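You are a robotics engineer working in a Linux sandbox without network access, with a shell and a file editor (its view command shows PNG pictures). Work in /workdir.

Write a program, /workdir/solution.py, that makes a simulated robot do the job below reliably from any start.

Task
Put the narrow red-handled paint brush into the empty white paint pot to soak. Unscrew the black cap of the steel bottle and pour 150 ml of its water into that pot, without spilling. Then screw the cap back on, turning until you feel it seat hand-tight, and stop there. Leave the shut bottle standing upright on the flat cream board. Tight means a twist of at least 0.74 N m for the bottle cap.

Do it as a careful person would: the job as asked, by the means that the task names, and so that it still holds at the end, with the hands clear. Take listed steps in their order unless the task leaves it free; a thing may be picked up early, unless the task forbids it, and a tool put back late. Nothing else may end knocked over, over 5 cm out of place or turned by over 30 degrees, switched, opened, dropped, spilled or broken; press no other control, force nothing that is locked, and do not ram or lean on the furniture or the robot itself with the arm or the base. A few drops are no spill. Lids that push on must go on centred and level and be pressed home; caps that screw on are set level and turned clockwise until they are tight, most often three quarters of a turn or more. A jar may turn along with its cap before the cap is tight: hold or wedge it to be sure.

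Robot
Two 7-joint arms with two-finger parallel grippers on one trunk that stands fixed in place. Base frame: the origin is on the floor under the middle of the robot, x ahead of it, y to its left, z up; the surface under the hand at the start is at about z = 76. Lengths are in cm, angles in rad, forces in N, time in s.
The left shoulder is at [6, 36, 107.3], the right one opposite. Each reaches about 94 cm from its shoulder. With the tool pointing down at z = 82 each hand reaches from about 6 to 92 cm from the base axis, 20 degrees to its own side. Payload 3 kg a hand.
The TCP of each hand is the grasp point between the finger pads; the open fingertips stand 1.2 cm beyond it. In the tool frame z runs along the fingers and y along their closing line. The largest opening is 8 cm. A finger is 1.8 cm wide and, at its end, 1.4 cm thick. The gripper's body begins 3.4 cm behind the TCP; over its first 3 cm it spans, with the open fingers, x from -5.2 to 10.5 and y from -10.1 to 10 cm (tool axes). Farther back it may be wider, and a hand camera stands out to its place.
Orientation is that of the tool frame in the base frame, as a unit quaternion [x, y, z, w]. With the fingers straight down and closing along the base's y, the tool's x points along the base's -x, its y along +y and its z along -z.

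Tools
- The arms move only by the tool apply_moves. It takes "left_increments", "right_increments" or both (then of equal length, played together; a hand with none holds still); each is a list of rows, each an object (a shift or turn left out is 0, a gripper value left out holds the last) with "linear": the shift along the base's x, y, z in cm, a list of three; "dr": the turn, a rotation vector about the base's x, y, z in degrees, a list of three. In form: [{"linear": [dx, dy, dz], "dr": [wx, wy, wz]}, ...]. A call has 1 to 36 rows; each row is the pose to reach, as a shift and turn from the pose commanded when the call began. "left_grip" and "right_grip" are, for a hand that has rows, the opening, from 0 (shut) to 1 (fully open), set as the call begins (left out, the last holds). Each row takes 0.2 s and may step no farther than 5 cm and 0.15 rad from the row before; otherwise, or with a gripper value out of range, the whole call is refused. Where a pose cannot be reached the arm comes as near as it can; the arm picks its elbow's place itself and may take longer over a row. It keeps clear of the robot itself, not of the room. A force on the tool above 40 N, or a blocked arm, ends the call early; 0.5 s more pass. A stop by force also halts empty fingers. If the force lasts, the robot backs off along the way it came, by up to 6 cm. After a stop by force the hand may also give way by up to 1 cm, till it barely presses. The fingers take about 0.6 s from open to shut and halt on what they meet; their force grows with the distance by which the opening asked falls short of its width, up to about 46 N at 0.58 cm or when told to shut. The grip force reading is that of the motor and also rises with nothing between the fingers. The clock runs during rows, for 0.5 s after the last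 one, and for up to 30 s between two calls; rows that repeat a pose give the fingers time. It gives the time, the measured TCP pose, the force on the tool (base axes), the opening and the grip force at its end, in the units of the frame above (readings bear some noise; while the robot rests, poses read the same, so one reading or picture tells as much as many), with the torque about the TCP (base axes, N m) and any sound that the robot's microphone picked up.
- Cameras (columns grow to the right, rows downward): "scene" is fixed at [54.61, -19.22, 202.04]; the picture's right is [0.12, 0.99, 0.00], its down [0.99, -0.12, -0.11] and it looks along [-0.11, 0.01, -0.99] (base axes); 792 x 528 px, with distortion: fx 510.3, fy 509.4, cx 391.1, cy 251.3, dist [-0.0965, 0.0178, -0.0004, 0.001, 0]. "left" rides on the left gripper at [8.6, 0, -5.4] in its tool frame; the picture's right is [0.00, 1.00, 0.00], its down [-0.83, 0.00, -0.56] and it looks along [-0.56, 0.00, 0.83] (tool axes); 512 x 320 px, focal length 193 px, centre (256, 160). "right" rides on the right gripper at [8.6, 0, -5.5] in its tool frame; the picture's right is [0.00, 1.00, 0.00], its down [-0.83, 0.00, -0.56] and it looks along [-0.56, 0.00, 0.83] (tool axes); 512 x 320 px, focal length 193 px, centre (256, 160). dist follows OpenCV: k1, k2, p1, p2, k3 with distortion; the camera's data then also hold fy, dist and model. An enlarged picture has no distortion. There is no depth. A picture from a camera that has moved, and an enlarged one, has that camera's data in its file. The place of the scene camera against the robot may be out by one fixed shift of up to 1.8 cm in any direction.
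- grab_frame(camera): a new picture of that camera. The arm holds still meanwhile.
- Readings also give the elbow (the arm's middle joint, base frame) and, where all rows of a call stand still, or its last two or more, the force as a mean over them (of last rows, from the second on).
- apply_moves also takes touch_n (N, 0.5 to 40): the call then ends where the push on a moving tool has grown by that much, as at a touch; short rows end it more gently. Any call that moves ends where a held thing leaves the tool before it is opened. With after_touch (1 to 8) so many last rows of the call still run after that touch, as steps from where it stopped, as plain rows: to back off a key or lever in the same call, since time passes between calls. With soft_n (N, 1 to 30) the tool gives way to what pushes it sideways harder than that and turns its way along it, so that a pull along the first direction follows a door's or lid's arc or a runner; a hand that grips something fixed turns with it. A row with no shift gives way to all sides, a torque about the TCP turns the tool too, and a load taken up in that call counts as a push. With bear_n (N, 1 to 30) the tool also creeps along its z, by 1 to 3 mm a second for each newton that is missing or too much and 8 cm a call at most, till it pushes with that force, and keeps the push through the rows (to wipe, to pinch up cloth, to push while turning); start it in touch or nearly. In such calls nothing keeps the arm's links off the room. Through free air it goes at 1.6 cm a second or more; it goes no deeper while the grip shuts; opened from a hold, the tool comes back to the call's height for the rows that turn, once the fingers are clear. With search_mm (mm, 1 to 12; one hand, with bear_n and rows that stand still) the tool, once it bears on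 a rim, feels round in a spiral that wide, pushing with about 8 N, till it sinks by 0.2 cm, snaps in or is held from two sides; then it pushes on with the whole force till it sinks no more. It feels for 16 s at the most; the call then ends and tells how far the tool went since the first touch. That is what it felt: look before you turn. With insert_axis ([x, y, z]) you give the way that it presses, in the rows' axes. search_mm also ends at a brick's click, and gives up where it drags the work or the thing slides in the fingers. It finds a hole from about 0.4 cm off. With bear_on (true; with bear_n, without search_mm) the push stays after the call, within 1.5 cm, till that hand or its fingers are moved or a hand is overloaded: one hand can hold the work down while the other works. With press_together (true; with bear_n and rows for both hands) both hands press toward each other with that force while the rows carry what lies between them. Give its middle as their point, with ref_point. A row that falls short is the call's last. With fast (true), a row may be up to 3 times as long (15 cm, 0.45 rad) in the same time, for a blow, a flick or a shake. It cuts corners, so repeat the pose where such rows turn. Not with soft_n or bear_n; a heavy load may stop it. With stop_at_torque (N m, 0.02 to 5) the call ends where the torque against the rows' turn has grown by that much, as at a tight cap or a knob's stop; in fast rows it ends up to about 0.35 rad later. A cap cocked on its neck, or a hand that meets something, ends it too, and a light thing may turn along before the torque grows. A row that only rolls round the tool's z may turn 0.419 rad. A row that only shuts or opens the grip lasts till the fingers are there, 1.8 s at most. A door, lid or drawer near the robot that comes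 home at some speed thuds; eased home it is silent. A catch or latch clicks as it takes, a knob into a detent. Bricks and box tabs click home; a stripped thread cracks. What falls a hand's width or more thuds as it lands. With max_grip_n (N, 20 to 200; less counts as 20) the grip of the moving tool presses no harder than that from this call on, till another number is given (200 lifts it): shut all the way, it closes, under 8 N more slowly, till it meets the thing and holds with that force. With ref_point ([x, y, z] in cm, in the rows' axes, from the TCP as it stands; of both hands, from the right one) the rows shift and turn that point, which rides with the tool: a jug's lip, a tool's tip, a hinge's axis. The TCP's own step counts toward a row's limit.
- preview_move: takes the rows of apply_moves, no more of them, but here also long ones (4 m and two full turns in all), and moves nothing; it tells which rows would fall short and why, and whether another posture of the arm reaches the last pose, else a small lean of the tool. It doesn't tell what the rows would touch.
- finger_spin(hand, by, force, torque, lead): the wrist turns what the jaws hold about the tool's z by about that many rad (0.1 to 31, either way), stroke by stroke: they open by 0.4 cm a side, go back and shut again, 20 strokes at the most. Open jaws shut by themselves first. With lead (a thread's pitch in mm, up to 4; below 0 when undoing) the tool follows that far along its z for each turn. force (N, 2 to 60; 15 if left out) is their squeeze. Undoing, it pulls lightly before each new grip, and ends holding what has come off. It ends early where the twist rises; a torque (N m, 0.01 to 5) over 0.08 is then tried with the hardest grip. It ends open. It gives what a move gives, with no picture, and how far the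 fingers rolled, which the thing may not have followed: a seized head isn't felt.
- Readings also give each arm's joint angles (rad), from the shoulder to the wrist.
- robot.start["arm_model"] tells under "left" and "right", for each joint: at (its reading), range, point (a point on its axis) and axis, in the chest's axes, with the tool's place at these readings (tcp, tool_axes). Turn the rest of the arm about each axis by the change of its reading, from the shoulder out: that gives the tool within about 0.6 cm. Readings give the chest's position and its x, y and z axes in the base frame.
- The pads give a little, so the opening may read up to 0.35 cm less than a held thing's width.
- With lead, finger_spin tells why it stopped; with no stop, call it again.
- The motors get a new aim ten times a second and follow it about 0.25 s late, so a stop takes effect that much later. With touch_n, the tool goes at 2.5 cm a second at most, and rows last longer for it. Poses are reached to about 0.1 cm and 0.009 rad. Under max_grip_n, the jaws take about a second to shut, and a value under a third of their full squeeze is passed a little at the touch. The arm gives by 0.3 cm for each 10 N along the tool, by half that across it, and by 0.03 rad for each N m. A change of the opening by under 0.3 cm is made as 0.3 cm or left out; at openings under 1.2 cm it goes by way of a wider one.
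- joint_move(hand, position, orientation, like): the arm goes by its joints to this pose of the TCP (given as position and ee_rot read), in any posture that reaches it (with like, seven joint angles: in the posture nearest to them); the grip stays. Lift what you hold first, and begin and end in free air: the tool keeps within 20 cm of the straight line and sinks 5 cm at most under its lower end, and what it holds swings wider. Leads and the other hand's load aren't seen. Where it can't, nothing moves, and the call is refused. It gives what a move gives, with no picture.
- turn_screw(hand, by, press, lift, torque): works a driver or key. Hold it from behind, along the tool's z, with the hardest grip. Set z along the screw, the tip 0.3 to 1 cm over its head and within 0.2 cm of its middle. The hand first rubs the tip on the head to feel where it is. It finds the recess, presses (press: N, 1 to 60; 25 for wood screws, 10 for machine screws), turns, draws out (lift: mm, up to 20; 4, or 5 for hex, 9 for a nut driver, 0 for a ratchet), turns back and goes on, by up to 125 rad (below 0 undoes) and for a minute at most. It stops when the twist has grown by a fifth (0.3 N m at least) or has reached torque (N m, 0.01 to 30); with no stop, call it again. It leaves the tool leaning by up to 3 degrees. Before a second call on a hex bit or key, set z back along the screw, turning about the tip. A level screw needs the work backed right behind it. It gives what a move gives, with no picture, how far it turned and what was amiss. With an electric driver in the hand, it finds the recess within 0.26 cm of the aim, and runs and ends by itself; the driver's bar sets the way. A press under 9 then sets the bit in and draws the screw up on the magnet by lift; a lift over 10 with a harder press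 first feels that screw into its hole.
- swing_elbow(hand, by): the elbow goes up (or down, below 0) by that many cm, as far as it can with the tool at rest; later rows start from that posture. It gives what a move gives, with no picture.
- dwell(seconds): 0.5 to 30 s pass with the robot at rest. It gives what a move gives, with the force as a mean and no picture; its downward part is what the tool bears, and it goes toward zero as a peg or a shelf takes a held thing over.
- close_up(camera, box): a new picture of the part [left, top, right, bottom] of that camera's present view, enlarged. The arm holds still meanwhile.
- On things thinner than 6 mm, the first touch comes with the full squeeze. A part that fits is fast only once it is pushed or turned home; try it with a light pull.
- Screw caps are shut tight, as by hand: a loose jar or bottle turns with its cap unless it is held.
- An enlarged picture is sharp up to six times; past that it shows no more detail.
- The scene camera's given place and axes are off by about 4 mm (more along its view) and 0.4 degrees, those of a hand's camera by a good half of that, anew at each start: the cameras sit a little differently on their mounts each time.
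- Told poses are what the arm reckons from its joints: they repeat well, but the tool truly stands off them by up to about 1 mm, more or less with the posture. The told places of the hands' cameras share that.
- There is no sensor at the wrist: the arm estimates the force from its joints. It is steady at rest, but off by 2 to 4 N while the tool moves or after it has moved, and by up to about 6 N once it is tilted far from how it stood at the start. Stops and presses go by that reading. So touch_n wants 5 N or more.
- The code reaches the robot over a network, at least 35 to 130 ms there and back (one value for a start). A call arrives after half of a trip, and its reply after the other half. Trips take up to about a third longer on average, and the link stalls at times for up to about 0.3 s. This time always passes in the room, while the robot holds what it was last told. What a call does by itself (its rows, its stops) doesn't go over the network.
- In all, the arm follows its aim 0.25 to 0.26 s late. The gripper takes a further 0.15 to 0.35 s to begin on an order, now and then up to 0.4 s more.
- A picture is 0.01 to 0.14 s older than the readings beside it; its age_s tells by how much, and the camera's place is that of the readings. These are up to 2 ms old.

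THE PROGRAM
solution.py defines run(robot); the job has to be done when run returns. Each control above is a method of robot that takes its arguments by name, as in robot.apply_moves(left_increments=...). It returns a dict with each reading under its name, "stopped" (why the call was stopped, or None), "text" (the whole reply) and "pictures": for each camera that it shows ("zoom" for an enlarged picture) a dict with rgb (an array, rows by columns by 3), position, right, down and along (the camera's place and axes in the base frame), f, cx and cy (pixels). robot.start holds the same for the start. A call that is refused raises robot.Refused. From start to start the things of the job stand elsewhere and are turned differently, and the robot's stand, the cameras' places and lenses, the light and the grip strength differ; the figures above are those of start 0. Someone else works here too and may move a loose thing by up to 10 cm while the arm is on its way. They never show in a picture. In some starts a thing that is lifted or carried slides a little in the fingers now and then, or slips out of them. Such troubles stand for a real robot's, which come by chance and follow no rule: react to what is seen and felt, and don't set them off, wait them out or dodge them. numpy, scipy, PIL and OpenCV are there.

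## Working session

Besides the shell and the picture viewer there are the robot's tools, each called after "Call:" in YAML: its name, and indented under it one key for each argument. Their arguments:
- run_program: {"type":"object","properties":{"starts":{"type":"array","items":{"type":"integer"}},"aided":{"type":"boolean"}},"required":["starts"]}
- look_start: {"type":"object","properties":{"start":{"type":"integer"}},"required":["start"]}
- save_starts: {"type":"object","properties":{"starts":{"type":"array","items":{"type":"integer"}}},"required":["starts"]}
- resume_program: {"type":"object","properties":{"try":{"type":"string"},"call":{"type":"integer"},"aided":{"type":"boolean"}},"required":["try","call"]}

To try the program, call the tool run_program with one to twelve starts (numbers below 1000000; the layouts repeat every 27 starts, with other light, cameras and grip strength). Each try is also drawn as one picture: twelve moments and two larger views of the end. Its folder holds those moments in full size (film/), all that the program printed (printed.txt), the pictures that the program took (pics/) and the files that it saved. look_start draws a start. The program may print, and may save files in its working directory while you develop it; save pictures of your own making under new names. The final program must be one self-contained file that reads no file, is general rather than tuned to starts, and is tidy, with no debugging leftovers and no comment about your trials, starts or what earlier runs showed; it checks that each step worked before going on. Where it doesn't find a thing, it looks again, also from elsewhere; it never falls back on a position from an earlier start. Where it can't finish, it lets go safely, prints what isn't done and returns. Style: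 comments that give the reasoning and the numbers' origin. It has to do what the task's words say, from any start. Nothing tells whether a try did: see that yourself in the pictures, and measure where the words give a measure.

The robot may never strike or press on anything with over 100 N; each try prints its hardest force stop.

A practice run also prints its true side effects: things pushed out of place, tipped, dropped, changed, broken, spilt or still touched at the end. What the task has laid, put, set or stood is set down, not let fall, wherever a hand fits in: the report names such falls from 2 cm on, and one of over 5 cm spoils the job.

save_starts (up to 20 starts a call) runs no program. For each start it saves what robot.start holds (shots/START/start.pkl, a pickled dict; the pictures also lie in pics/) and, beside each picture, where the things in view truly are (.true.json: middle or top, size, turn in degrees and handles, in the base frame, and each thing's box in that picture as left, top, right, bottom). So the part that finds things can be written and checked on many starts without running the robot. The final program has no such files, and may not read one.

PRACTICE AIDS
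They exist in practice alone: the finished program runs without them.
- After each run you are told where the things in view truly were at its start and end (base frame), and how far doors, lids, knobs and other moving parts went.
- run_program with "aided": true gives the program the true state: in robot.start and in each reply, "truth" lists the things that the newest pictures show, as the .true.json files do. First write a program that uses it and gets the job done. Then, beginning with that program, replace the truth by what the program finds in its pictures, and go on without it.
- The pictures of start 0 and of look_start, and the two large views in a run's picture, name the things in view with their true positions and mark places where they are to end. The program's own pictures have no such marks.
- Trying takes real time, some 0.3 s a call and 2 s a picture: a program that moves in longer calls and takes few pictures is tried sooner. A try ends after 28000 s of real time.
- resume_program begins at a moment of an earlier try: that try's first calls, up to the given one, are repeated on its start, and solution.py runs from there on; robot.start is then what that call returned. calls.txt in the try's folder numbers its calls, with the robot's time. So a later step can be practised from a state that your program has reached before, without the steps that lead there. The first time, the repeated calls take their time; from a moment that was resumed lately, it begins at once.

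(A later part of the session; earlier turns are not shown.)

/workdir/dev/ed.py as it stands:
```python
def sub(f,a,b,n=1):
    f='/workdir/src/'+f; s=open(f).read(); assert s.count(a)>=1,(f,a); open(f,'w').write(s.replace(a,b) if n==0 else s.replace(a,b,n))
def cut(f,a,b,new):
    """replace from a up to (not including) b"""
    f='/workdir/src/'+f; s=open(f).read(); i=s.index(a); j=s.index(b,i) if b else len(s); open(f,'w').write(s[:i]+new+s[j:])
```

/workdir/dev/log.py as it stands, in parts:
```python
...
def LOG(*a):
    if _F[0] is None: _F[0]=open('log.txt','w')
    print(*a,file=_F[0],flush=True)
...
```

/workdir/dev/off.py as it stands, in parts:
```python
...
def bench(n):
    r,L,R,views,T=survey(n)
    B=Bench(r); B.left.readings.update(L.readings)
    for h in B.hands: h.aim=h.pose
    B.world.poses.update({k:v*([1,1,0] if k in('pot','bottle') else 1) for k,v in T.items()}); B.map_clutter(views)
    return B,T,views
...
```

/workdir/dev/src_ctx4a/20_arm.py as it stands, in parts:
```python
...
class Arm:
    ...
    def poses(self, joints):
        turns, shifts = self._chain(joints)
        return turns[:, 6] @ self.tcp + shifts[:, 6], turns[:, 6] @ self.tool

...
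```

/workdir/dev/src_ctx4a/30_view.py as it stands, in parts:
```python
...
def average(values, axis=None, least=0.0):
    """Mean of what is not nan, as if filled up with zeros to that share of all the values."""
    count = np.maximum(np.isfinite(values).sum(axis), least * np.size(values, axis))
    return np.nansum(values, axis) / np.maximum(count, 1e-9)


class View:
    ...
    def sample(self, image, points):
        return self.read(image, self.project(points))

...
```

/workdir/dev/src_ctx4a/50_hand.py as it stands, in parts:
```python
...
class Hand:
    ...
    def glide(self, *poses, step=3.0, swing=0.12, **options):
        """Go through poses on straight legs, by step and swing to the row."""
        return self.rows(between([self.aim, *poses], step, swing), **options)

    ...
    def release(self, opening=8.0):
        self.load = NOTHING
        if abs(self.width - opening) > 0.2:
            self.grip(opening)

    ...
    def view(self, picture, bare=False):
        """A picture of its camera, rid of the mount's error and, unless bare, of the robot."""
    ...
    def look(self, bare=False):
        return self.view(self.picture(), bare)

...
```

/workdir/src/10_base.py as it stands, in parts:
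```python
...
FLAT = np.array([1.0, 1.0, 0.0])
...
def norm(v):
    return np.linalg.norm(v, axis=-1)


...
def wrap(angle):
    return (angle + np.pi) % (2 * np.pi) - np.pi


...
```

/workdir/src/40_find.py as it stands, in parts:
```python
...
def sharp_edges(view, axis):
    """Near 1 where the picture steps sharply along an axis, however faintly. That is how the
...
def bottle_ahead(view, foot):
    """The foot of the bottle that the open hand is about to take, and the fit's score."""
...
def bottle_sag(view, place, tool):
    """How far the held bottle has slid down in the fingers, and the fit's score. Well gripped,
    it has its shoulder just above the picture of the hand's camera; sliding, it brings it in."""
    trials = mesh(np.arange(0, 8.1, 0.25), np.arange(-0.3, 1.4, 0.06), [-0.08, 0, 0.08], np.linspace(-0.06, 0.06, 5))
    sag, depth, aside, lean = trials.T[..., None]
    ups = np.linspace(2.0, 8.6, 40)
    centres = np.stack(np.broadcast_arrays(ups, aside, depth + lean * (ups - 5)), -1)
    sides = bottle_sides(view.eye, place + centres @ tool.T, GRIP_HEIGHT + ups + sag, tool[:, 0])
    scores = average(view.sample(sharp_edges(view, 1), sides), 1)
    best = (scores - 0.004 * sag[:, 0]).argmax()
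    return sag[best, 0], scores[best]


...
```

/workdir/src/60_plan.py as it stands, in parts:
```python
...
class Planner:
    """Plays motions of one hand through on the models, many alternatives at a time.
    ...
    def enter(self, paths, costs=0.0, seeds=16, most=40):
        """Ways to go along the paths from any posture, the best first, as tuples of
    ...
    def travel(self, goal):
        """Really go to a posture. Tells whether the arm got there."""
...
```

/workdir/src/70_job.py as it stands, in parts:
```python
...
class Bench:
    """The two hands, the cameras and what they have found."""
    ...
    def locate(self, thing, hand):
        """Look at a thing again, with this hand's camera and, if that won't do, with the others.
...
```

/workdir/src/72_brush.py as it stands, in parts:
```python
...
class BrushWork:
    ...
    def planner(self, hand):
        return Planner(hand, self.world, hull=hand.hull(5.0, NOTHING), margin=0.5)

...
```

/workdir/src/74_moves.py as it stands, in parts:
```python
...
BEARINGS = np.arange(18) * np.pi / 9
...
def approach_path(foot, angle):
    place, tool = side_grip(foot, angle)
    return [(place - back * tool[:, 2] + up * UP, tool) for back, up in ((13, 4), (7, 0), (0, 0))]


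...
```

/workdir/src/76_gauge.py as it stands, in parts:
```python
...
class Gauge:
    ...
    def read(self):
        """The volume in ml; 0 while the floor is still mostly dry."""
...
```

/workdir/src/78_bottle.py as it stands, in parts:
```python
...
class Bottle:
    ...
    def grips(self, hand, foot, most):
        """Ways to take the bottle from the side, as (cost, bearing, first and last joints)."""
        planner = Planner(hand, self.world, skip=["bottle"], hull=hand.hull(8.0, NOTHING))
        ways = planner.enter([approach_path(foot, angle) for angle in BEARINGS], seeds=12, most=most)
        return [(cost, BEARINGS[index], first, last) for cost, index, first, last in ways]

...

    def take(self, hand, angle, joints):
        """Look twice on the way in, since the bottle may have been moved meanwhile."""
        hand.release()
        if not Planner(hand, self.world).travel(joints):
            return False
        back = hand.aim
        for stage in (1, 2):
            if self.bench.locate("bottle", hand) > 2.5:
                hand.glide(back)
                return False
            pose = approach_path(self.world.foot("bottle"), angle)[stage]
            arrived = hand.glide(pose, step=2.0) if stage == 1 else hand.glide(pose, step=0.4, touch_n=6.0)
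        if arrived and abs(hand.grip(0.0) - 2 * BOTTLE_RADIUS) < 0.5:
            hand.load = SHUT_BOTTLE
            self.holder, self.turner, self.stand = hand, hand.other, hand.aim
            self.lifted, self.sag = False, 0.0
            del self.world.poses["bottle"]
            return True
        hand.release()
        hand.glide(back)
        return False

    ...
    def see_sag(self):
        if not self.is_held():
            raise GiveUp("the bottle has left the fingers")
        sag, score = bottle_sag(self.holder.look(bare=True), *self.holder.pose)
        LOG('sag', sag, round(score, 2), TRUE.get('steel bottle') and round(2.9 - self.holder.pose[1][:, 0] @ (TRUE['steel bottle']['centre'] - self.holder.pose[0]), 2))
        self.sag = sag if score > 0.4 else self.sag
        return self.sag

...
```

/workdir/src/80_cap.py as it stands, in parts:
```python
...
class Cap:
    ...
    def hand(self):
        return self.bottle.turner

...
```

```bash
cd /workdir && cat src/80_cap.py src/82_pour.py src/90_run.py dev/t4.py dev/log.py dev/build.sh dev/ed.py
```

```text
# ----------------------------------------------------------------------------------- the cap

PITCH = 0.42              # by which the cap rises in a turn
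FREE_RISE = 0.45          # how much higher than when tight the cap rests once it is undone
TIGHT = 1.05              # N m: the 0.74 asked for, and twice the error of the reading


class Cap:
    """Takes the cap off and screws it on, in strokes of half a turn. In between, the turner keeps it.

    Turned about a point off its axis, the cap drags the bottle round by twice that error. So the
    axis is found anew for each stroke."""

    def __init__(self, bottle):
        self.bottle, self.world = bottle, bottle.world
        self.angle = None                  # the turner's bearing at the clockwise end of its strokes
        self.joints = None                 # its posture at that bearing, over the bottle
        self.seen = None                   # how the cap sat in the fingers as it came off

    @property
    def hand(self):
        return self.bottle.turner

    def is_held(self):
        return self.hand is not None and self.hand.load is HELD_CAP and self.hand.width > CAP_RADIUS

    def go_over(self, angles, costs):
        bottle = self.bottle
        ways = bottle.turns(self.hand, bottle.held_foot(), angles, bottle.holder.bulk(load=NOTHING), costs)
        for _, angle, joints, _ in ways[:3]:
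            if Planner(self.hand, self.world).travel(joints):
                return angle
        raise GiveUp("the cap is out of reach")

    def twist(self, place, start, end, rise=0.0, swing=0.14, **options):
        poses = [(place + share * rise * UP, downward(start + share * (end - start))) for share in (0.5, 1)]
        return self.hand.glide(*poses, swing=swing, **options)

    def sight(self, start, end):
        """Two pictures from over the bottle with half a turn of the hand between them. In the mean
        of what they show, the errors of the camera and of the wrist's told place cancel."""
        hand, top = self.hand, self.bottle.held_foot() + CAP_BAND * UP
        first = hand.zoom(top, 5.5)
        self.twist(hand.aim[0], start, end, swing=0.4)
        return first, hand.zoom(top, 5.5)

    def see_cap(self, start, end, rise=0.0):
        """The place at which to grip the cap, and the lug's bearing."""
        views, foot = self.sight(start, end), self.bottle.held_foot() + rise * UP
        feet, scores = zip(*[refine_cap(view, foot) for view in views])
        contrast = sum(np.maximum(lug_contrast(view, seen), 0) for view, seen in zip(views, feet))
        LOG('cap', np.mean(feet, 0) - foot, feet[1] - feet[0], np.array(scores), round(np.degrees(LUG_BEARINGS[contrast.argmax()])), round(contrast.max(), 1), TRUE.get('steel bottle') and np.mean(feet, 0)[:2] - TRUE['steel bottle']['centre'][:2])
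        foot = np.mean(feet, 0) if min(scores) > 0.4 else foot
        return on_table(foot, CAP_GRIP + rise), LUG_BEARINGS[contrast.argmax()]

    def see_mouth(self):
        """The place at which the undone cap belongs."""
        near = self.bottle.held_foot() + MOUTH * UP
        places, scores = zip(*[find_mouth(view, near) for view in self.sight(self.angle, self.angle + np.pi)])
        LOG('mouth', np.mean(places, 0) - near, places[1] - places[0], np.array(scores))
        return on_table(np.average(places, 0, ramp(np.array(scores), 0.5, 0.65) + 1e-3), CAP_GRIP + FREE_RISE)

    def close_on(self, place, angle):
        hand, tool = self.hand, downward(angle)
        hand.glide((place + 3 * UP, tool), step=2.0)
        if hand.glide((place, tool), step=0.5, touch_n=8.0) and abs(hand.grip(0.0) - 2 * CAP_RADIUS) < 0.25:
            return True
        self.let_go()
        return False

    def let_go(self):
        self.hand.release()
        self.hand.glide((on_table(self.hand.aim[0], CAP_GRIP + 9), self.hand.aim[1]), step=2.0)

    def take(self, rise):
        """Grip the cap for a first stroke. The fingers close square to the camera's bearing, and
        must miss the lug."""
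        self.hand.release()
        angle = self.go_over(BEARINGS, 0.4 * np.abs(wrap(BEARINGS)))
        place, lug = self.see_cap(angle, angle + np.pi, rise)
        for _ in range(3):
            off = np.tile([0, -0.35, 0.35, -0.7, 0.7], 2)
            self.angle = self.go_over(lug + off + np.repeat([0, np.pi], 5), np.abs(off))
            self.joints = self.hand.joints
            if self.close_on(place, self.angle):
                return
            lug = self.angle + np.pi / 2
        raise GiveUp("cannot grip the cap")

    def regrip(self, start, end, rise):
        """The open fingers pass over the lug, not round it: they would clear it by 2 mm only."""
        self.let_go()
        return self.close_on(self.see_cap(start, end, rise)[0], end)

    def lift_off(self):
        """A cap that is still on its thread holds against a light pull."""
        hand = self.hand
        self.seen = hand.see_load()
        if hand.feel(1.5 * UP, 8.0):
            return False
        hand.load = HELD_CAP
        hand.shift(6.5 * UP, step=1.0)
        return self.is_held()

    def unscrew(self):
        """The thread is a good turn long."""
        for stroke in range(8):
            rise = min(stroke * PITCH / 2, FREE_RISE)
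            if not (stroke and self.regrip(self.angle + np.pi, self.angle, rise)):
                self.take(rise)
            place, angle = self.hand.aim[0], self.angle
            self.twist(place, angle, angle + 0.4, swing=0.05)
            self.twist(place, angle + 0.4, angle + np.pi, rise=min(PITCH / 2, FREE_RISE - rise))
            if stroke >= 2 and self.lift_off():
                self.bottle.holder.load = OPEN_BOTTLE
                return
        raise GiveUp("the cap does not come off")

    def seat(self, miss):
        """Set the cap on the neck, where it has about 1 mm of play, and grip it there on its axis.
        How it lies in the fingers along their length is least sure, so that is where it is aimed
        off by miss in a further attempt."""
        hand, level = self.hand, downward(self.angle + np.pi)
        if not self.is_held() or not Planner(hand, self.world).travel(self.joints):
            raise GiveUp("the cap cannot be brought back to the bottle")
        hand.glide((hand.aim[0], downward(self.angle)))
        mouth = self.see_mouth()
        shift, spin, match = cap_slide(self.seen, hand.see_load())
        LOG('slide', shift, np.degrees(Rotation.from_matrix(spin).as_rotvec()), match)
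        shift, tool = shift + [miss, 0, 0], level @ spin.T
        place = mouth - tool @ shift
        hand.glide((place + 2 * UP, tool), step=1.5)
        hand.feel(-2.4 * UP)
        LOG('cap seat', hand.pose[0] - place)
        if hand.pose[0][2] > place[2] + 0.5:               # on the mouth's rim it is 1.1 cm too high
            hand.rows([hand.aim] * 3, bear_n=6.0, search_mm=5.0)
            LOG('cap search', hand.pose[0] - place)
        if hand.pose[0][2] > place[2] + 0.5:
            hand.shift(7 * UP, step=1.0)
            return False
        hand.load, self.bottle.holder.load = NOTHING, SHUT_BOTTLE
        if norm(hand.pose[0] - mouth) > 0.15:
            hand.grip(7.0)
            hand.glide((mouth, level), step=0.5)
            hand.grip(0.0)
        return True

    def twists(self):
        """What each hand feels of a clockwise twist on the cap, in N m."""
        return np.array([self.hand.reading("moment")[2], -self.bottle.holder.reading("moment")[2]])

    def tighten(self):
        """Turn the cap clockwise under a light push until the twist begins to rise, then on in
        small steps of about 0.2 N m each. Gives how far it turned till it was tight, or None."""
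        hand, last, snug = self.hand, self.angle, False
        for stroke in range(5):
            if stroke and not self.regrip(last, last + np.pi, max(FREE_RISE - stroke * PITCH / 2, 0)):
                return None
            axis, left, unloaded = hand.aim[0] * FLAT, np.pi, self.twists()
            while left > (-0.22 if snug else 0.05):
                place, stopped = axis + hand.aim[0] * UP, False
                if snug:
                    left -= 0.09
                    hand.glide((place, downward(last + left)))
                else:
                    stopped = not self.twist(place, last + left, last, swing=0.1, bear_n=5.0, stop_at_torque=0.55)
                    left = np.pi / 2 + wrap(bearing(-hand.aim[1][:, 0]) - last - np.pi / 2)
                twist = (self.twists() - unloaded).mean()
                LOG('tighten', stroke, round(left, 2), self.twists() - unloaded, hand.pose[0][2], hand.reading('ft_force'))
                if twist > TIGHT:
                    return (stroke + 1) * np.pi - left
                snug = stopped or twist > 0.2
        return None

    def screw_on(self):
        """The cap takes about a turn. One that is tight much sooner sits askew, and is set anew."""
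        for attempt in range(3):
            if attempt:
                self.unscrew()
            if not any(self.seat(miss) for miss in (0.0, 0.5, -0.5, 0.0)):
                raise GiveUp("the cap does not go onto the neck")
            turned = self.tighten()
            LOG('turned', turned)
            self.let_go()
            if turned and turned > 4.0:
                return
        raise GiveUp("the cap does not get tight")


# ---------------------------------------------------------------------------------- the pour

DRAINS = 6.0              # ml that are in the neck and in the air while the water runs


class Pour:
    """Tips the open bottle over the pot, little by little, while the turner reads the water level."""

    def __init__(self, bottle):
        self.bottle, self.bench, self.world = bottle, bottle.bench, bottle.world
        self.gauge = self.way = None
        self.tilt = self.poured = 0.0

    def bring_to_pot(self):
        """Carry the bottle up to the pot, which is looked at before and after that way, and tip it
        as far as it is sure to stay dry. A bottle that slides on the way is gripped afresh."""
        bottle, hand, watcher = self.bottle, self.bottle.holder, self.bottle.turner
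        for _ in range(8):
            plan = bottle.plan_pour(hand, hand.joints, (NOTHING, []))
            if plan is None and bottle.lifted:
                bottle.put_back()
                continue
            if plan is None:
                raise GiveUp("the pot is out of reach")
            _, toward, side, path, watches = plan
            if not any(Planner(watcher, self.world).travel(joints) for joints in watches):
                raise GiveUp("cannot look into the pot")
            if not self.bench.check_pot(watcher):
                continue
            if bottle.carry(path[:4]):
                if not self.bench.check_pot(watcher):
                    continue
                self.gauge = Gauge(watcher, self.world)
                self.way = on_table(self.gauge.foot), toward, side
                LOG('gauge', self.gauge.foot, self.gauge.score, self.gauge.in_sight.mean(), toward, side)
                if (self.tip_to(TILTS[2], 0.1) and bottle.see_sag() <= MOST_SAG
                        and self.gauge.pot_has_stayed()):
                    return
                self.tip_to(0.0, 0.1)
            bottle.put_back()
        raise GiveUp("the bottle does not get to the pot")

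    def tip_to(self, goal, swing):
        tilts, self.tilt = np.linspace(self.tilt, goal, int(abs(goal - self.tilt) / 0.1) + 2)[1:], goal
        return self.bottle.move([pour_pose(*self.way, tilt) for tilt in tilts], swing)

    def let_run(self):
        """Tip on until enough is in the pot or on its way. What a step frees runs out within about
        1.2 s. Tipping back takes 0.5 s to stop the stream, and the neck then still drains. Each
        step frees a third of what is missing, so that the stream ends thin and the water calm."""
        readings = self.bottle.holder.readings
        volume, rate = self.poured, 0.0
        while volume + 0.5 * rate < WANTED - DRAINS and self.tilt < TILTS[-1]:
            then, missing = readings["time"], WANTED - volume - 1.2 * rate
            more = np.clip(missing / 3, 3, 25) if missing > 2 else 0.0
            yields = max((capacity(self.tilt) - capacity(self.tilt + 0.04)) / 0.04, 600)      # ml/rad
            if not self.tip_to(min(self.tilt + more / yields, TILTS[-1]), 0.05):
                raise GiveUp("the bottle met something over the pot")
            before, volume = volume, self.gauge.read()
            rate = max(volume - before, 0) / (readings["time"] - then)
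            LOG('pour', readings["time"], round(np.degrees(self.tilt), 1), round(volume, 1), round(rate, 1), round(np.degrees(np.arccos(self.bottle.holder.pose[1][2, 0])), 1))

    def dose(self):
        """Running water reads too high at times. So it is read again at rest, and topped up."""
        for _ in range(5):
            self.let_run()
            reached = self.tilt
            self.tip_to(reached - 0.14, 0.13)
            self.bottle.holder.wait(2.0)
            self.poured = self.gauge.read()
            LOG('calm', self.bottle.holder.readings["time"], self.poured)
            if self.poured >= WANTED - DRAINS or reached >= TILTS[-1]:
                return
            self.tip_to(reached - 0.02, 0.015)

    def run(self):
        self.bring_to_pot()
        try:
            self.dose()
        finally:
            self.tip_to(TILTS[2], 0.1)
            self.bottle.see_sag()
            self.tip_to(0.0, 0.1)
        LOG('final', self.gauge.read())


# ----------------------------------------------------------------------------------- the job

def let_go_safely(bench, bottle, cap, troubles):
    """Stand the bottle down and shut it if that can be done. What is then still in a hand is
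    lowered until it rests on something, and the hands are drawn back."""
    with contextlib.suppress(*troubles):
        bottle.put_back_if_lifted()
        if cap.is_held() and bottle.is_held():
            cap.screw_on()
    for hand in sorted(bench.hands, key=lambda hand: hand is bottle.holder):
        with contextlib.suppress(*troubles):
            if hand is cap.hand and cap.is_held():
                spots = bench.world.free_spots(7.0, ())[::5]
                bench.go(hand, [(spot + 20 * UP, downward(bearing(spot))) for spot in spots])
            if len(hand.load) and hand.width > 1.0:
                hand.feel((TABLE - hand.pose[0][2]) * UP)
            if hand is bottle.holder:
                bottle.let_go()
            else:
                hand.release()
                hand.shift(-9 * hand.aim[1][:, 2], step=1.5)
            bench.park(hand)


def run(robot):
    bench = Bench(robot)
    bottle = Bottle(bench)
    cap, pour = Cap(bottle), Pour(bottle)
    steps = [("the brush is not in the pot", [lambda: bench.survey(list(SURE)), BrushWork(bench).run]),
             ("the water is not all poured", [bottle.hold, cap.unscrew, pour.run]),
             ("the cap is not known to be tight", [bottle.put_back, cap.screw_on]),
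             ("the bottle is not on the board", [bottle.put_away])]
    troubles = GiveUp, robot.Refused
    try:
        while steps:
            for action in steps[0][1]:
                action()
            del steps[0]
    except troubles as reason:
        let_go_safely(bench, bottle, cap, troubles)
        print(f"Stopped, since {reason}. Not done: {'; '.join(left for left, _ in steps)}.")
    else:
        print(f"Done, with {pour.poured:.0f} ml in the pot.")
def dump(W,Q):
    H,w=W.holder,W.world; pot=w.foot('pot'); P=W.carrier(H,OPEN_BOTTLE); _,toward,side=Q.way
    opts=[pot+d*heading(a)+z*UP for d in (19,24) for a in BEARINGS for z in (0,6)]
    paths=[[(H.aim[0]+14*UP,H.aim[1]),(pour_pose(o,toward,side,0)[0]*FLAT+(H.aim[0][2]+14)*UP,H.aim[1])]+[pour_pose(o,toward,side,t) for t in TILTS[1:]] for o in opts]
    for p in paths: p.append((p[-1][0]+6*UP,pour_pose(pot,toward,side,np.radians(122))[1]))
    _,c=P.follow(H.joints,paths); c+=[3*(segment_distance(pot,o,o+14*heading(toward))<13) for o in opts]; k=c.argmin(); LOG('dump',c[k],opts[k])
    a=H.aim; H.glide(*paths[k],step=3,swing=0.14); H.wait(3); H.glide(*paths[k][-2::-1],a,step=3,swing=0.14)
_O={}
def _keep(cls,key):
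    f=cls.__init__
    def g(self,*a): f(self,*a); _O[key]=self
    cls.__init__=g
_keep(Bench,'B');_keep(Bottle,'W');_keep(Cap,'C');_keep(Pour,'P')
def _after(cls,n,name):
    f=getattr(cls,n)
    def g(self,*a):
        r=f(self,*a); save_state(_O['B'],name,_O['W'],_O['C'],_O['P']); return r
    setattr(cls,n,g)
for a in((BrushWork,'run','brush'),(Bottle,'hold','hold'),(Cap,'unscrew','open'),(Pour,'run','poured'),(Cap,'screw_on','shut')): _after(*a)
_run=run
def run(robot):
    """MODE: D dry, W wet"""
    if MODE=='D': Pour.dose=lambda P:P.tip_to(TILTS[3],0.1)
    try: _run(robot)
    except Exception as e:
        import traceback; LOG(traceback.format_exc()); print('EXC',repr(e))
MODE='D'
# ---- dev logging (goes to log.txt in the run folder)
import pickle,time as _time
_F=[None]; _T0=_time.time(); DRY=False
def LOG(*a):
    if _F[0] is None: _F[0]=open('log.txt','w')
    print(*a,file=_F[0],flush=True)
np.set_printoptions(precision=2,suppress=True,linewidth=200)
_call=Hand.call
_N=[0]; TRUE={}
_NAMES=dict(pot='paint pot',bottle='steel bottle',board='sample board',brush='narrow paint brush',cap='bottle cap')
def _logged(self,control,**a):
    try: r=_call(self,control,**a)
    except self.robot.Refused as e:
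        _N[0]+=1; LOG('REFUSED',control,self.name,e); raise
    _N[0]+=1; h=self.name
    for t in r.get('truth',[]):
        o=TRUE.get(t['name'])
        if o and norm(np.array(o['centre'])-t['centre'])>1.5 and min(norm(x.pose[0]-t['centre']) for x in(self,self.other))>16: LOG('MOVED',t['name'],o['centre'],t['centre'],o.get('yaw'),t.get('yaw'),t.get('tilt'))
    TRUE.update({t['name']:t for t in r.get('truth',[])})
    if control not in('grab_frame','close_up'):
        extra=[l for l in r['text'].split('\n') if not l.startswith(('left_','right_','chest','time','left joints','right joints','stops so far'))]
        opt={k:v for k,v in a.items() if k not in('position','orientation','like','hand') and 'increments' not in k}
        LOG(f"#{_N[0]} {control[:5]} t{r.get('time')} R{int(_time.time()-_T0)} {h[0]}",r.get(h+'_position'),'F',r.get(h+'_ft_force'),'M',r.get(h+'_moment'),'w',r.get(h+'_grip_width'),'q',np.round(r.get(h+'_joint angles'),2).tolist(),opt or '',*(extra and ['!!']+extra))
        for hh in (self,):
            for nm in ('steel bottle','bottle cap','narrow paint brush'):
                t=[t for t in r.get('truth',[]) if t['name']==nm]
                if t and len(hh.load) and norm(np.array(t[0]['centre'])-hh.pose[0])<10: LOG('    held',nm[-6:],hh.pose[1].T@(t[0]['centre']-hh.pose[0]),'tilt',t[0].get('tilt'),round(np.degrees(np.arccos(min(1,np.abs(hh.pose[1][2,[0,2]]).max())))))
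    else: LOG(f"#{_N[0]} pic {a.get('camera')} R{int(_time.time()-_T0)}")
    return r
Hand.call=_logged
_find=find
def find(thing,views,near=None):
    p,s=_find(thing,views,near); t=TRUE.get(_NAMES[thing])
    LOG('  find',thing,len(views),p,round(s,2),*(['err',p[:2]-t['centre'][:2],round(np.degrees(wrap(p[2]-np.radians(t['yaw']))),1) if thing=='brush' else ''] if t and p is not None else []))
    return p,s
def _trace(cls,*names):
    for n in names:
        def mk(f,n=n):
            def g(*a,**k):
                t=_time.process_time(); r=f(*a,**k); s=repr(r).replace('\n',' ').replace('array','').replace('np.float64','').replace('  ',' ')
                LOG(f'  <{n} {_time.process_time()-t:.1f}s',s[:170]); return r
            return g
        if isinstance(cls,dict): cls[n]=mk(cls[n])
        else: setattr(cls,n,mk(getattr(cls,n)))
Hand.__repr__=lambda s:s.name
_trace(globals(),'camera_error','find_leaning_brush','table_edges')
_trace(BrushWork,'plan','pick','put_in','lay_down')
_trace(Bottle,'plan_hold','take','take_for','lower','stands_on_board')
_trace(Cap,'go_over','lift_off')
_gi=GiveUp.__init__
GiveUp.__init__=lambda s,*a:(LOG('GIVEUP',*a),_gi(s,*a))[1]
def _plain(o):
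    return {k:(v.name if isinstance(v,Hand) else v) for k,v in vars(o).items() if k not in('bench','world','gauge','bottle','dose')}
def save_state(B,name,W=None,C=None,P=None):
    c=_plain(C) if C else {}
    if c.get('seen'): c['seen']=(vars(c['seen'][0]),*c['seen'][1:])
    pickle.dump(dict(n=_N[0],world=vars(B.world),edge=B.edge,scene=B.scene_cloth,w=_plain(W) if W else {},c=c,p=_plain(P) if P else {},hands=[{k:v for k,v in vars(h).items() if k not in('robot','other','readings','arm')} for h in B.hands]),open(name+'.pkl','wb')); LOG('STATE',name,_N[0])
def load_state(robot,path):
    S=pickle.load(open(path,'rb'))
    st=pickle.load(open(path.rsplit('/',1)[0]+'/start.pkl','rb')); rd=dict(st); rd.update(robot.start)
    class Rb:
        start=st
        def __getattr__(s,k): return getattr(robot,k)
    B=Bench.__new__(Bench); B.left,B.right=B.hands=[Hand(Rb(),k,rd) for k in('left','right')]; B.left.other,B.right.other=B.right,B.left
    B.world=World.__new__(World); vars(B.world).update(S['world']); B.edge=S['edge']; B.scene_cloth=S['scene']; _N[0]=S['n']
    for h,d in zip(B.hands,S['hands']): vars(h).update(d)
    W=Bottle(B); C=Cap(W); P=Pour(W)
    for k,v in S['w'].items(): setattr(W,k,getattr(B,v) if isinstance(v,str) and v in('left','right') else v)
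    vars(C).update(S['c']); vars(P).update(S['p'])
    if C.seen: v=View.__new__(View); vars(v).update(C.seen[0]); C.seen=(v,*C.seen[1:])
    pickle.dump(st,open('start.pkl','wb'))
    return B,W,C,P
_init=Bench.__init__
def _init2(self,robot):
    pickle.dump({k:v for k,v in robot.start.items() if k!='pictures'},open('start.pkl','wb')); _init(self,robot)
Bench.__init__=_init2
#!/bin/bash
cd /workdir; cat src/*.py "$@" > solution.py; python3 -c "import ast;ast.parse(open('solution.py').read())"; wc -l solution.py
def sub(f,a,b,n=1):
    f='/workdir/src/'+f; s=open(f).read(); assert s.count(a)>=1,(f,a); open(f,'w').write(s.replace(a,b) if n==0 else s.replace(a,b,n))
def cut(f,a,b,new):
    """replace from a up to (not including) b"""
    f='/workdir/src/'+f; s=open(f).read(); i=s.index(a); j=s.index(b,i) if b else len(s); open(f,'w').write(s[:i]+new+s[j:])
```

```bash
cd /workdir && cat dev/b2.py && cat dev/s3.py && grep -n "take\|find bottle" runs/029_start24/log.txt | head -30
```

```text
import glob,pickle,numpy as np,cv2,time
exec(''.join(open(f).read() for f in sorted(glob.glob('src/*.py'))))
np.set_printoptions(precision=2,suppress=True,linewidth=220)
rnd=np.random.default_rng(0); R=[]; t0=time.time()
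for f,d,t,s in pickle.load(open('dev/side.pkl','rb')):
    v=View.__new__(View); vars(v).update(d); t=on_table(t); a=unit((t-v.eye)*FLAT); b=np.cross(UP,a)
    p,sc=bottle_ahead(v,t+rnd.uniform(-1,1,3)*FLAT)
    fs=[bottle_ahead(v,t+o)[1] for o in (4*b,-4*b,7*b+3*a,-9*b,7*a,-4.5*a)]
    R.append([norm((t-v.eye)[:2]),(p-t)@a,(p-t)@b,sc,max(fs)])
    if abs(R[-1][1])>0.6 or abs(R[-1][2])>0.35 or sc<0.3: print(f,np.array(R[-1]))
R=np.array(R); print(time.time()-t0,len(R))
for m in (R[:,0]>15,R[:,0]<=15): print(m.sum(),'mean',R[m].mean(0),'sd',R[m].std(0),'true',np.sort(R[m,3])[:8],'false',np.sort(R[m,4])[-8:])
import glob,pickle,numpy as np,cv2,time,re,json,sys
from PIL import Image
exec(''.join(open(f).read() for f in sorted(glob.glob('src/*.py'))))
def cases(run):
    L=open(run+'/log.txt').read().split('\n')
    mounts=[np.array(re.search(r'\[(.*?)\]',l)[1].split(','),float) for l in L if '<camera_error' in l]
    for h,m in zip(('left','right'),mounts):
        files=sorted(glob.glob(f'{run}/pics/*_{h}.png'),key=lambda f:int(f.split('/')[-1].split('_')[0]))
        files=[f for f in files if not f.split('/')[-1].startswith('000')]
        idx=[i for i,l in enumerate(L) if re.match(r'#\d+ pic '+h,l)]
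        calls=dict((l.split()[0],l.split()[-1]) for l in open(run+'/calls.txt') if l[0].isdigit())
        if len(idx)!=len(files): continue
        for i,f in zip(idx,files):
            if L[i+1].startswith('sag'):
                j=json.load(open(f[:-4]+'.json')); j['rgb']=np.array(Image.open(f).convert('RGB')); v=View(j)
                t=Rotation.from_matrix(v.axes.T@CAMERA_AXES.T).as_matrix(); p=v.eye-t@CAMERA_PLACE; v.eye+=t@m
                yield f,float(L[i+1].split()[3]),v,p,t
if __name__=='__main__':
  for run in sys.argv[1:]:
    R=[(tr,*bottle_sag(v,p,t)) for f,tr,v,p,t in cases(run)]
    if R: R=np.array(R); print(run[5:],'err',np.round(R[:,1]-R[:,0],1).tolist(),'score',R[:,2].min().round(2),R[:,2].max().round(2))
10:  find bottle 3 [27.95  9.54  0.  ] 0.62 err [-0.25 -0.26] 
64:  find bottle 1 [28.1   9.11  0.  ] 0.59 err [-0.1  -0.69] 
72:  find bottle 1 [28.36  9.1   0.  ] 0.37 err [ 0.16 -0.7 ] 
74:  find bottle 2 [28.16  9.89  0.  ] 0.53 err [-0.04  0.09] 
76:  find bottle 3 [28.28  9.11  0.  ] 0.45 err [ 0.08 -0.69] 
78:  <take 0.6s False
79:  <take_for 7.8s False
83:  find bottle 1 [28.09 10.    0.  ] 0.57 err [-0.11  0.2 ] 
90:  find bottle 1 [28.19  9.48  0.  ] 0.34 err [-0.01 -0.32] 
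92:  find bottle 2 [28.13  9.6   0.  ] 0.51 err [-0.07 -0.2 ] 
94:  find bottle 3 [28.13  9.11  0.  ] 0.44 err [-0.07 -0.69] 
96:  <take 0.7s False
100:  find bottle 1 [28.12 10.    0.  ] 0.53 err [-0.08  0.2 ] 
102:  find bottle 2 [28.16  9.93  0.  ] 0.61 err [-0.04  0.13] 
109:  find bottle 1 [27.93  9.77  0.  ] 0.36 err [-0.27 -0.03] 
111:  find bottle 2 [28.03  9.7   0.  ] 0.48 err [-0.17 -0.1 ] 
113:  find bottle 3 [28.19 10.89  0.  ] 0.45 err [-0.01  1.09] 
115:  <take 0.7s False
119:  find bottle 1 [28.13  9.97  0.  ] 0.55 err [-0.07  0.17] 
126:  find bottle 1 [27.88  9.89  0.  ] 0.32 err [-0.32  0.09] 
128:  find bottle 2 [28.08  9.89  0.  ] 0.53 err [-0.12  0.09] 
130:  find bottle 3 [28.13  9.59  0.  ] 0.49 err [-0.07 -0.21] 
132:  <take 0.7s False
136:  find bottle 1 [28.16  9.64  0.  ] 0.58 err [-0.04 -0.16] 
143:  find bottle 1 [28.18  9.6   0.  ] 0.37 err [-0.02 -0.2 ] 
145:  find bottle 2 [28.14  9.65  0.  ] 0.48 err [-0.06 -0.15] 
147:  find bottle 3 [28.11  9.67  0.  ] 0.52 err [-0.09 -0.13] 
149:  <take 0.7s False
153:  find bottle 1 [28.05  9.89  0.  ] 0.58 err [-0.15  0.09] 
160:  find bottle 1 [27.96  9.75  0.  ] 0.33 err [-0.24 -0.05] 
```

```bash
cd /workdir && cat > /tmp/e.py <<'EOF'
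exec(open('/workdir/dev/ed.py').read())
sub('40_find.py','''    scores = average(view.sample(sharp_edges(view, 1), sides), 1)
''','''    # So near, the outline is faint and the highlights are wide: any trace of an edge counts.
    slopes = np.gradient(np.log(cv2.GaussianBlur(view.rgb, (0, 0), 1.0) + 10), axis=1)
    sharp = np.abs(slopes - cv2.GaussianBlur(slopes, (0, 0), 2.2)).max(2)
    scores = average(view.sample(cv2.GaussianBlur(np.tanh(100 * sharp), (0, 0), 1.2), sides), 1)
''')
sub('40_find.py','np.arange(-0.3, 1.4, 0.06), [-0.08, 0, 0.08]','np.arange(-0.3, 1.4, 0.1), [-0.1, 0, 0.1]')
cut('78_bottle.py','    def take(self, hand, angle, joints):','        if arrived and abs(','''    def shift_by_edges(self, hand):
        """Like Bench.locate, for the bottle right in front of the open hand."""
        old = self.world.foot("bottle")
        foot, score = bottle_ahead(hand.look(bare=True), old)
        LOG('ahead', foot - old, round(score, 2), TRUE.get('steel bottle') and foot[:2] - TRUE['steel bottle']['centre'][:2])
        if score < 0.5:
            return np.inf
        self.world.poses["bottle"] = foot * FLAT
        return norm(foot - old)

    def shift_by_colour(self, hand):
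        return self.bench.locate("bottle", hand)

    def take(self, hand, angle, joints):
        """Look twice on the way in, since the bottle may have been moved meanwhile. From close by
        it has little cloth behind it, so that its edges tell more than its colour."""
        hand.release()
        self.tried.append((hand, angle))
        if not Planner(hand, self.world).travel(joints):
            return False
        back, looks = hand.aim, [self.shift_by_colour, self.shift_by_edges]
        for stage in (1, 2):
            if next(filter(np.isfinite, (look(hand) for look in looks)), np.inf) > 2.5:
                hand.glide(back)
                return False
            looks.reverse()
            pose = approach_path(self.world.foot("bottle"), angle)[stage]
            arrived = hand.glide(pose, step=2.0) if stage == 1 else hand.glide(pose, step=0.4, touch_n=6.0)
''')
sub('78_bottle.py','''            self.lifted, self.sag = False, 0.0
''','''            self.lifted, self.sag, self.tried = False, 0.0, []
''')
sub('78_bottle.py','''slid down in the fingers

    # ---- planning''','''slid down in the fingers
        self.tried = []                    # hands and bearings with which taking it has failed

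    # ---- planning''')
sub('78_bottle.py','''        ways = planner.enter([approach_path(foot, angle) for angle in BEARINGS], seeds=12, most=most)
''','''        costs = sum(np.abs(wrap(BEARINGS - angle)) < 0.5 for user, angle in self.tried if user is hand)
        ways = planner.enter([approach_path(foot, angle) for angle in BEARINGS], costs, 12, most)
''')
sub('78_bottle.py',"score > 0.4 else self.sag","score > 0.55 else self.sag")
EOF
python3 /tmp/e.py && python3 dev/s3.py runs/028_start* runs/029_start17 runs/029_start26 runs/027_start16 && sed -i "s/^MODE='D'/MODE='W'/" dev/t4.py && dev/build.sh dev/log.py dev/t4.py
```

```text
028_start17 err [0.1, 0.0, 0.0, 0.0, 0.5, 0.6, 0.1, 0.0, 0.3, -0.0, 0.0, -0.0, -0.0] score 0.85 0.93
028_start18 err [-0.1, 0.2, -0.0, 0.0, -0.0, -0.0, -0.1, -0.1, -0.1] score 0.87 0.92
028_start19 err [-0.2, -0.1, -0.1, -0.1, -0.0, 0.0, 0.0, 0.0, 0.0, 0.0, 0.1, 0.1, -0.0, 0.0, -0.0, 0.5, 0.3, 0.0, 0.1, 0.0, -0.1, -0.0] score 0.85 0.91
028_start20 err [0.0, 0.3, 0.0, 0.1, -0.3, 0.0, 0.2, 0.2, 0.2, 0.1, 0.3, 0.3, 0.3, 0.3] score 0.82 0.92
028_start21 err [0.3, 0.5, 0.3, 0.3, 0.3, 0.2, 0.1, 0.6, 0.1, 0.2, 0.2, 0.2, 0.1, 0.4] score 0.87 0.95
028_start22 err [0.2, 0.1, 0.1, 0.1, 0.3, -0.0, 0.0, -0.0, 0.0, 0.0, 0.1, 0.1, 0.0, 0.0, 0.0, -0.0, 0.2, 0.0, -0.0, -0.0, 0.0, 0.0, -0.1, -0.1] score 0.85 0.91
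028_start23 err [0.1, 0.1, 0.1, 0.0, 0.1, 0.0, 0.0, 0.1, 0.0, 0.0, 0.0, 0.3, 0.2, -0.0] score 0.84 0.92
028_start4 err [-0.0, -0.1, 0.2, 0.2, 0.1, -0.1, 0.2, -0.1, 0.2, 0.1, 0.0, 0.2, -0.0, 0.2, 0.2, 0.2, 0.0, 0.1, 0.1, 0.0, 0.1, 0.1, 0.0, 0.1] score 0.87 0.92
029_start17 err [0.0, 0.0, -0.0, -0.0, 0.2, 0.3, -0.0, 0.0, 0.2, 0.2, 0.3, 0.2, 0.0, 0.1, 0.0, 0.3, 0.1, 0.0] score 0.86 0.95
029_start26 err [-0.1, -0.1, -0.3, -0.3, 0.2, -0.3, -0.4, -0.3, -0.1, 0.0, 0.1, 0.1, 0.1, 0.1, 0.0, -0.2, -0.2, -0.1] score 0.81 0.93
027_start16 err [-0.0, -0.0, 0.0, 0.0, -0.1, -0.0, -0.1, -0.0, 0.0, -0.0, 0.0, 0.0, -0.0, 0.3, 0.4, 0.3, 0.1, 0.5, 0.2, 0.0, 0.1, 0.0] score 0.71 0.91
2267 solution.py
```

Call:
run_program:
  starts: [24,25,40,41,42,43,44,45]
  aided: true

```text
start 24: the program ran to its end; ended at 212 s after 123 calls; force stops 0; side effects: none; picture: runs/030_start24/film.png
truly, at the start (base frame, cm): narrow paint brush middle [30.9, 30.2, 76.7], turned 137.0 degrees; paint pot middle [58.8, 38.5, 82.0], turned -47.0 degrees; steel bottle middle [28.2, 9.8, 87.9], turned 77.0 degrees; sample board middle [52.0, -27.1, 76.6], turned -51.0 degrees; bottle cap middle [28.3, 10.4, 100.5], turned 77.0 degrees; tin lid middle [59.0, 58.0, 88.8], turned -75.0 degrees
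truly, at the end (base frame, cm): narrow paint brush middle [59.9, 40.5, 84.6], turned -117.0 degrees; paint pot middle [58.9, 38.6, 82.0], turned -48.0 degrees; steel bottle middle [28.0, 10.0, 87.9], turned 81.0 degrees; sample board middle [52.0, -27.1, 76.6], turned -51.0 degrees; bottle cap middle [27.9, 9.4, 100.6], turned -94.0 degrees
truly, parts that move: pole grip slides from 0 (shut) to 360 (open) mm: -0 at the start, -0 to -0 on the way, -0 at the end; pole locking collar turns from 0 (shut) to 90 (open) degrees: 0 at the start, 0 to 0 on the way, 0 at the end
Stopped, since the pot is out of reach. Not done: the water is not all poured; the cap is not known to be tight; the bottle is not on the board.

start 25: the program ran to its end; ended at 307 s after 251 calls; force stops 0; side effects: none; picture: runs/030_start25/film.png
truly, at the start (base frame, cm): narrow paint brush middle [36.7, 27.1, 76.7], turned -109.0 degrees; paint pot middle [55.0, 22.1, 82.0], turned 176.0 degrees; steel bottle middle [64.8, -8.8, 87.9], turned -154.0 degrees; sample board middle [40.6, -19.2, 76.6], turned 37.0 degrees; bottle cap middle [64.2, -9.1, 100.5], turned -154.0 degrees; tin lid middle [54.0, 53.0, 88.8], turned -75.0 degrees; carrier bag middle [82.7, -23.2, 77.1]
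truly, at the end (base frame, cm): narrow paint brush middle [56.9, 23.2, 84.6], turned -148.0 degrees; paint pot middle [55.0, 22.1, 82.0], turned 176.0 degrees; steel bottle middle [40.0, -19.2, 89.1], turned 149.0 degrees; sample board middle [40.6, -19.2, 76.6], turned 37.0 degrees; bottle cap middle [40.5, -19.5, 101.8], turned -32.0 degrees
truly, parts that move: pole grip slides from 0 (shut) to 360 (open) mm: -0 at the start, -0 to -0 on the way, -0 at the end; pole locking collar turns from 0 (shut) to 90 (open) degrees: 0 at the start, 0 to 0 on the way, 0 at the end
Done, with 154 ml in the pot.

start 40: the program ran to its end; ended at 351 s after 270 calls; force stops 0; side effects: none; picture: runs/030_start40/film.png
truly, at the start (base frame, cm): narrow paint brush middle [28.2, 23.5, 76.7], turned -115.0 degrees; paint pot middle [44.6, 22.1, 82.0], turned 167.0 degrees; steel bottle middle [57.1, 6.0, 87.9], turned 162.0 degrees; sample board middle [43.1, -35.1, 76.6], turned -40.0 degrees; bottle cap middle [56.5, 6.2, 100.5], turned 162.0 degrees; tin lid middle [54.0, 53.0, 88.8], turned -75.0 degrees
truly, at the end (base frame, cm): narrow paint brush middle [45.8, 24.0, 84.6], turned -123.0 degrees; paint pot middle [44.6, 22.1, 82.0], turned 168.0 degrees; steel bottle middle [42.9, -35.4, 89.1], turned 179.0 degrees; sample board middle [43.1, -35.1, 76.6], turned -40.0 degrees; bottle cap middle [43.6, -35.4, 101.8], turned 7.0 degrees
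truly, parts that move: pole grip slides from 0 (shut) to 360 (open) mm: -0 at the start, -0 to -0 on the way, -0 at the end
Done, with 153 ml in the pot.

start 41: the program ran to its end; ended at 291 s after 243 calls; force stops 0; side effects: none; picture: runs/030_start41/film.png
truly, at the start (base frame, cm): narrow paint brush middle [28.1, -3.2, 76.7], turned -113.0 degrees; paint pot middle [39.6, 27.7, 82.0], turned 105.0 degrees; steel bottle middle [56.1, -6.8, 87.9], turned 63.0 degrees; sample board middle [52.1, -37.3, 76.6], turned -168.0 degrees; bottle cap middle [56.4, -6.2, 100.5], turned 63.0 degrees; tin lid middle [54.0, 48.0, 88.8], turned -75.0 degrees; wide paint brush middle [70.8, 24.6, 76.7], turned -86.0 degrees
truly, at the end (base frame, cm): narrow paint brush middle [39.4, 29.8, 84.6], turned -86.0 degrees; paint pot middle [39.6, 27.6, 82.0], turned 105.0 degrees; steel bottle middle [51.3, -37.7, 89.1], turned 71.0 degrees; sample board middle [52.1, -37.3, 76.6], turned -168.0 degrees; bottle cap middle [51.1, -38.3, 101.8], turned -108.0 degrees
truly, parts that move: pole grip slides from 0 (shut) to 360 (open) mm: -0 at the start, -0 to -0 on the way, -0 at the end
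Done, with 156 ml in the pot.

start 42: the program ran to its end; ended at 276 s after 235 calls; force stops 0; side effects: none; picture: runs/030_start42/film.png
truly, at the start (base frame, cm): narrow paint brush middle [42.7, 23.6, 76.7], turned -152.0 degrees; paint pot middle [56.8, 7.0, 82.0], turned 162.0 degrees; steel bottle middle [22.8, -3.6, 87.9], turned 56.0 degrees; sample board middle [45.9, -21.2, 76.6], turned -97.0 degrees; tin lid middle [54.0, 48.0, 88.8], turned -75.0 degrees; lid middle [71.0, 49.0, 84.8], turned -80.0 degrees; wide paint brush middle [72.3, 24.6, 76.7], turned -86.0 degrees; carrier bag middle [82.7, -28.2, 77.1]; navy paint tin middle [54.0, 48.0, 82.2], turned -75.0 degrees; wall filler tub middle [71.0, 49.0, 80.5], turned -80.0 degrees
truly, at the end (base frame, cm): narrow paint brush middle [58.8, 8.0, 84.7], turned -151.0 degrees; paint pot middle [56.8, 7.0, 82.0], turned 162.0 degrees; steel bottle middle [46.7, -21.4, 89.1], turned 66.0 degrees; sample board middle [45.9, -21.2, 76.6], turned -97.0 degrees; bottle cap middle [46.5, -22.0, 101.8], turned -108.0 degrees
truly, parts that move: pole grip slides from 0 (shut) to 360 (open) mm: -0 at the start, -0 to -0 on the way, -0 at the end
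Done, with 151 ml in the pot.

start 43: the program ran to its end; ended at 278 s after 234 calls; force stops 0; side effects: none; picture: runs/030_start43/film.png
truly, at the start (base frame, cm): narrow paint brush middle [35.5, 41.5, 76.7], turned -35.0 degrees; paint pot middle [34.4, 14.5, 82.0], turned -161.0 degrees; steel bottle middle [59.1, -6.0, 87.9], turned -166.0 degrees; sample board middle [59.6, -30.7, 76.6], turned -179.0 degrees; bottle cap middle [58.5, -6.2, 100.5], turned -166.0 degrees; tin lid middle [54.0, 53.0, 88.8], turned -75.0 degrees
truly, at the end (base frame, cm): narrow paint brush middle [35.4, 16.4, 84.6], turned -122.0 degrees; paint pot middle [34.4, 14.5, 82.0], turned -161.0 degrees; steel bottle middle [59.5, -31.0, 89.1], turned -173.0 degrees; sample board middle [59.6, -30.7, 76.6], turned -179.0 degrees; bottle cap middle [60.1, -30.8, 101.8], turned 19.0 degrees
Done, with 154 ml in the pot.

start 44: the program ran to its end; ended at 298 s after 238 calls; force stops 0; side effects: none; picture: runs/030_start44/film.png
truly, at the start (base frame, cm): narrow paint brush middle [31.1, 4.4, 76.7], turned -75.0 degrees; paint pot middle [57.7, 21.2, 82.0], turned -104.0 degrees; steel bottle middle [49.8, -12.7, 87.9], turned -135.0 degrees; sample board middle [43.0, -41.0, 76.6], turned 50.0 degrees; bottle cap middle [49.3, -13.1, 100.5], turned -136.0 degrees
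truly, at the end (base frame, cm): narrow paint brush middle [58.7, 23.1, 84.6], turned -118.0 degrees; paint pot middle [57.7, 21.2, 82.0], turned -104.0 degrees; steel bottle middle [43.6, -40.9, 89.1], turned -91.0 degrees; sample board middle [43.0, -41.0, 76.6], turned 50.0 degrees; bottle cap middle [43.6, -40.2, 101.8], turned 94.0 degrees
truly, parts that move: pole grip slides from 0 (shut) to 360 (open) mm: -0 at the start, -0 to -0 on the way, -0 at the end; pole locking collar turns from 0 (shut) to 90 (open) degrees: 0 at the start, 0 to 0 on the way, 0 at the end; caulking gun trigger turns from 0 (shut) to 24 (open) degrees: -0 at the start, -0 to -0 on the way, -0 at the end
Done, with 155 ml in the pot.

start 45: the program ran to its end; ended at 374 s after 313 calls; force stops 0; side effects: none; picture: runs/030_start45/film.png
truly, at the start (base frame, cm): narrow paint brush middle [49.2, 27.7, 76.7], turned -105.0 degrees; paint pot middle [50.0, 5.2, 82.0], turned 172.0 degrees; steel bottle middle [64.2, -16.9, 87.9], turned -59.0 degrees; sample board middle [56.4, -46.5, 76.6], turned 127.0 degrees; bottle cap middle [64.5, -17.5, 100.5], turned -59.0 degrees; tin lid middle [79.0, 48.0, 88.8], turned -75.0 degrees
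truly, at the end (base frame, cm): narrow paint brush middle [52.0, 6.1, 84.6], turned -151.0 degrees; paint pot middle [50.0, 5.2, 82.0], turned 172.0 degrees; steel bottle middle [57.1, -47.0, 89.1], turned -84.0 degrees; sample board middle [56.4, -46.5, 76.6], turned 127.0 degrees; bottle cap middle [57.0, -46.4, 101.8], turned 99.0 degrees
Done, with 156 ml in the pot.
```

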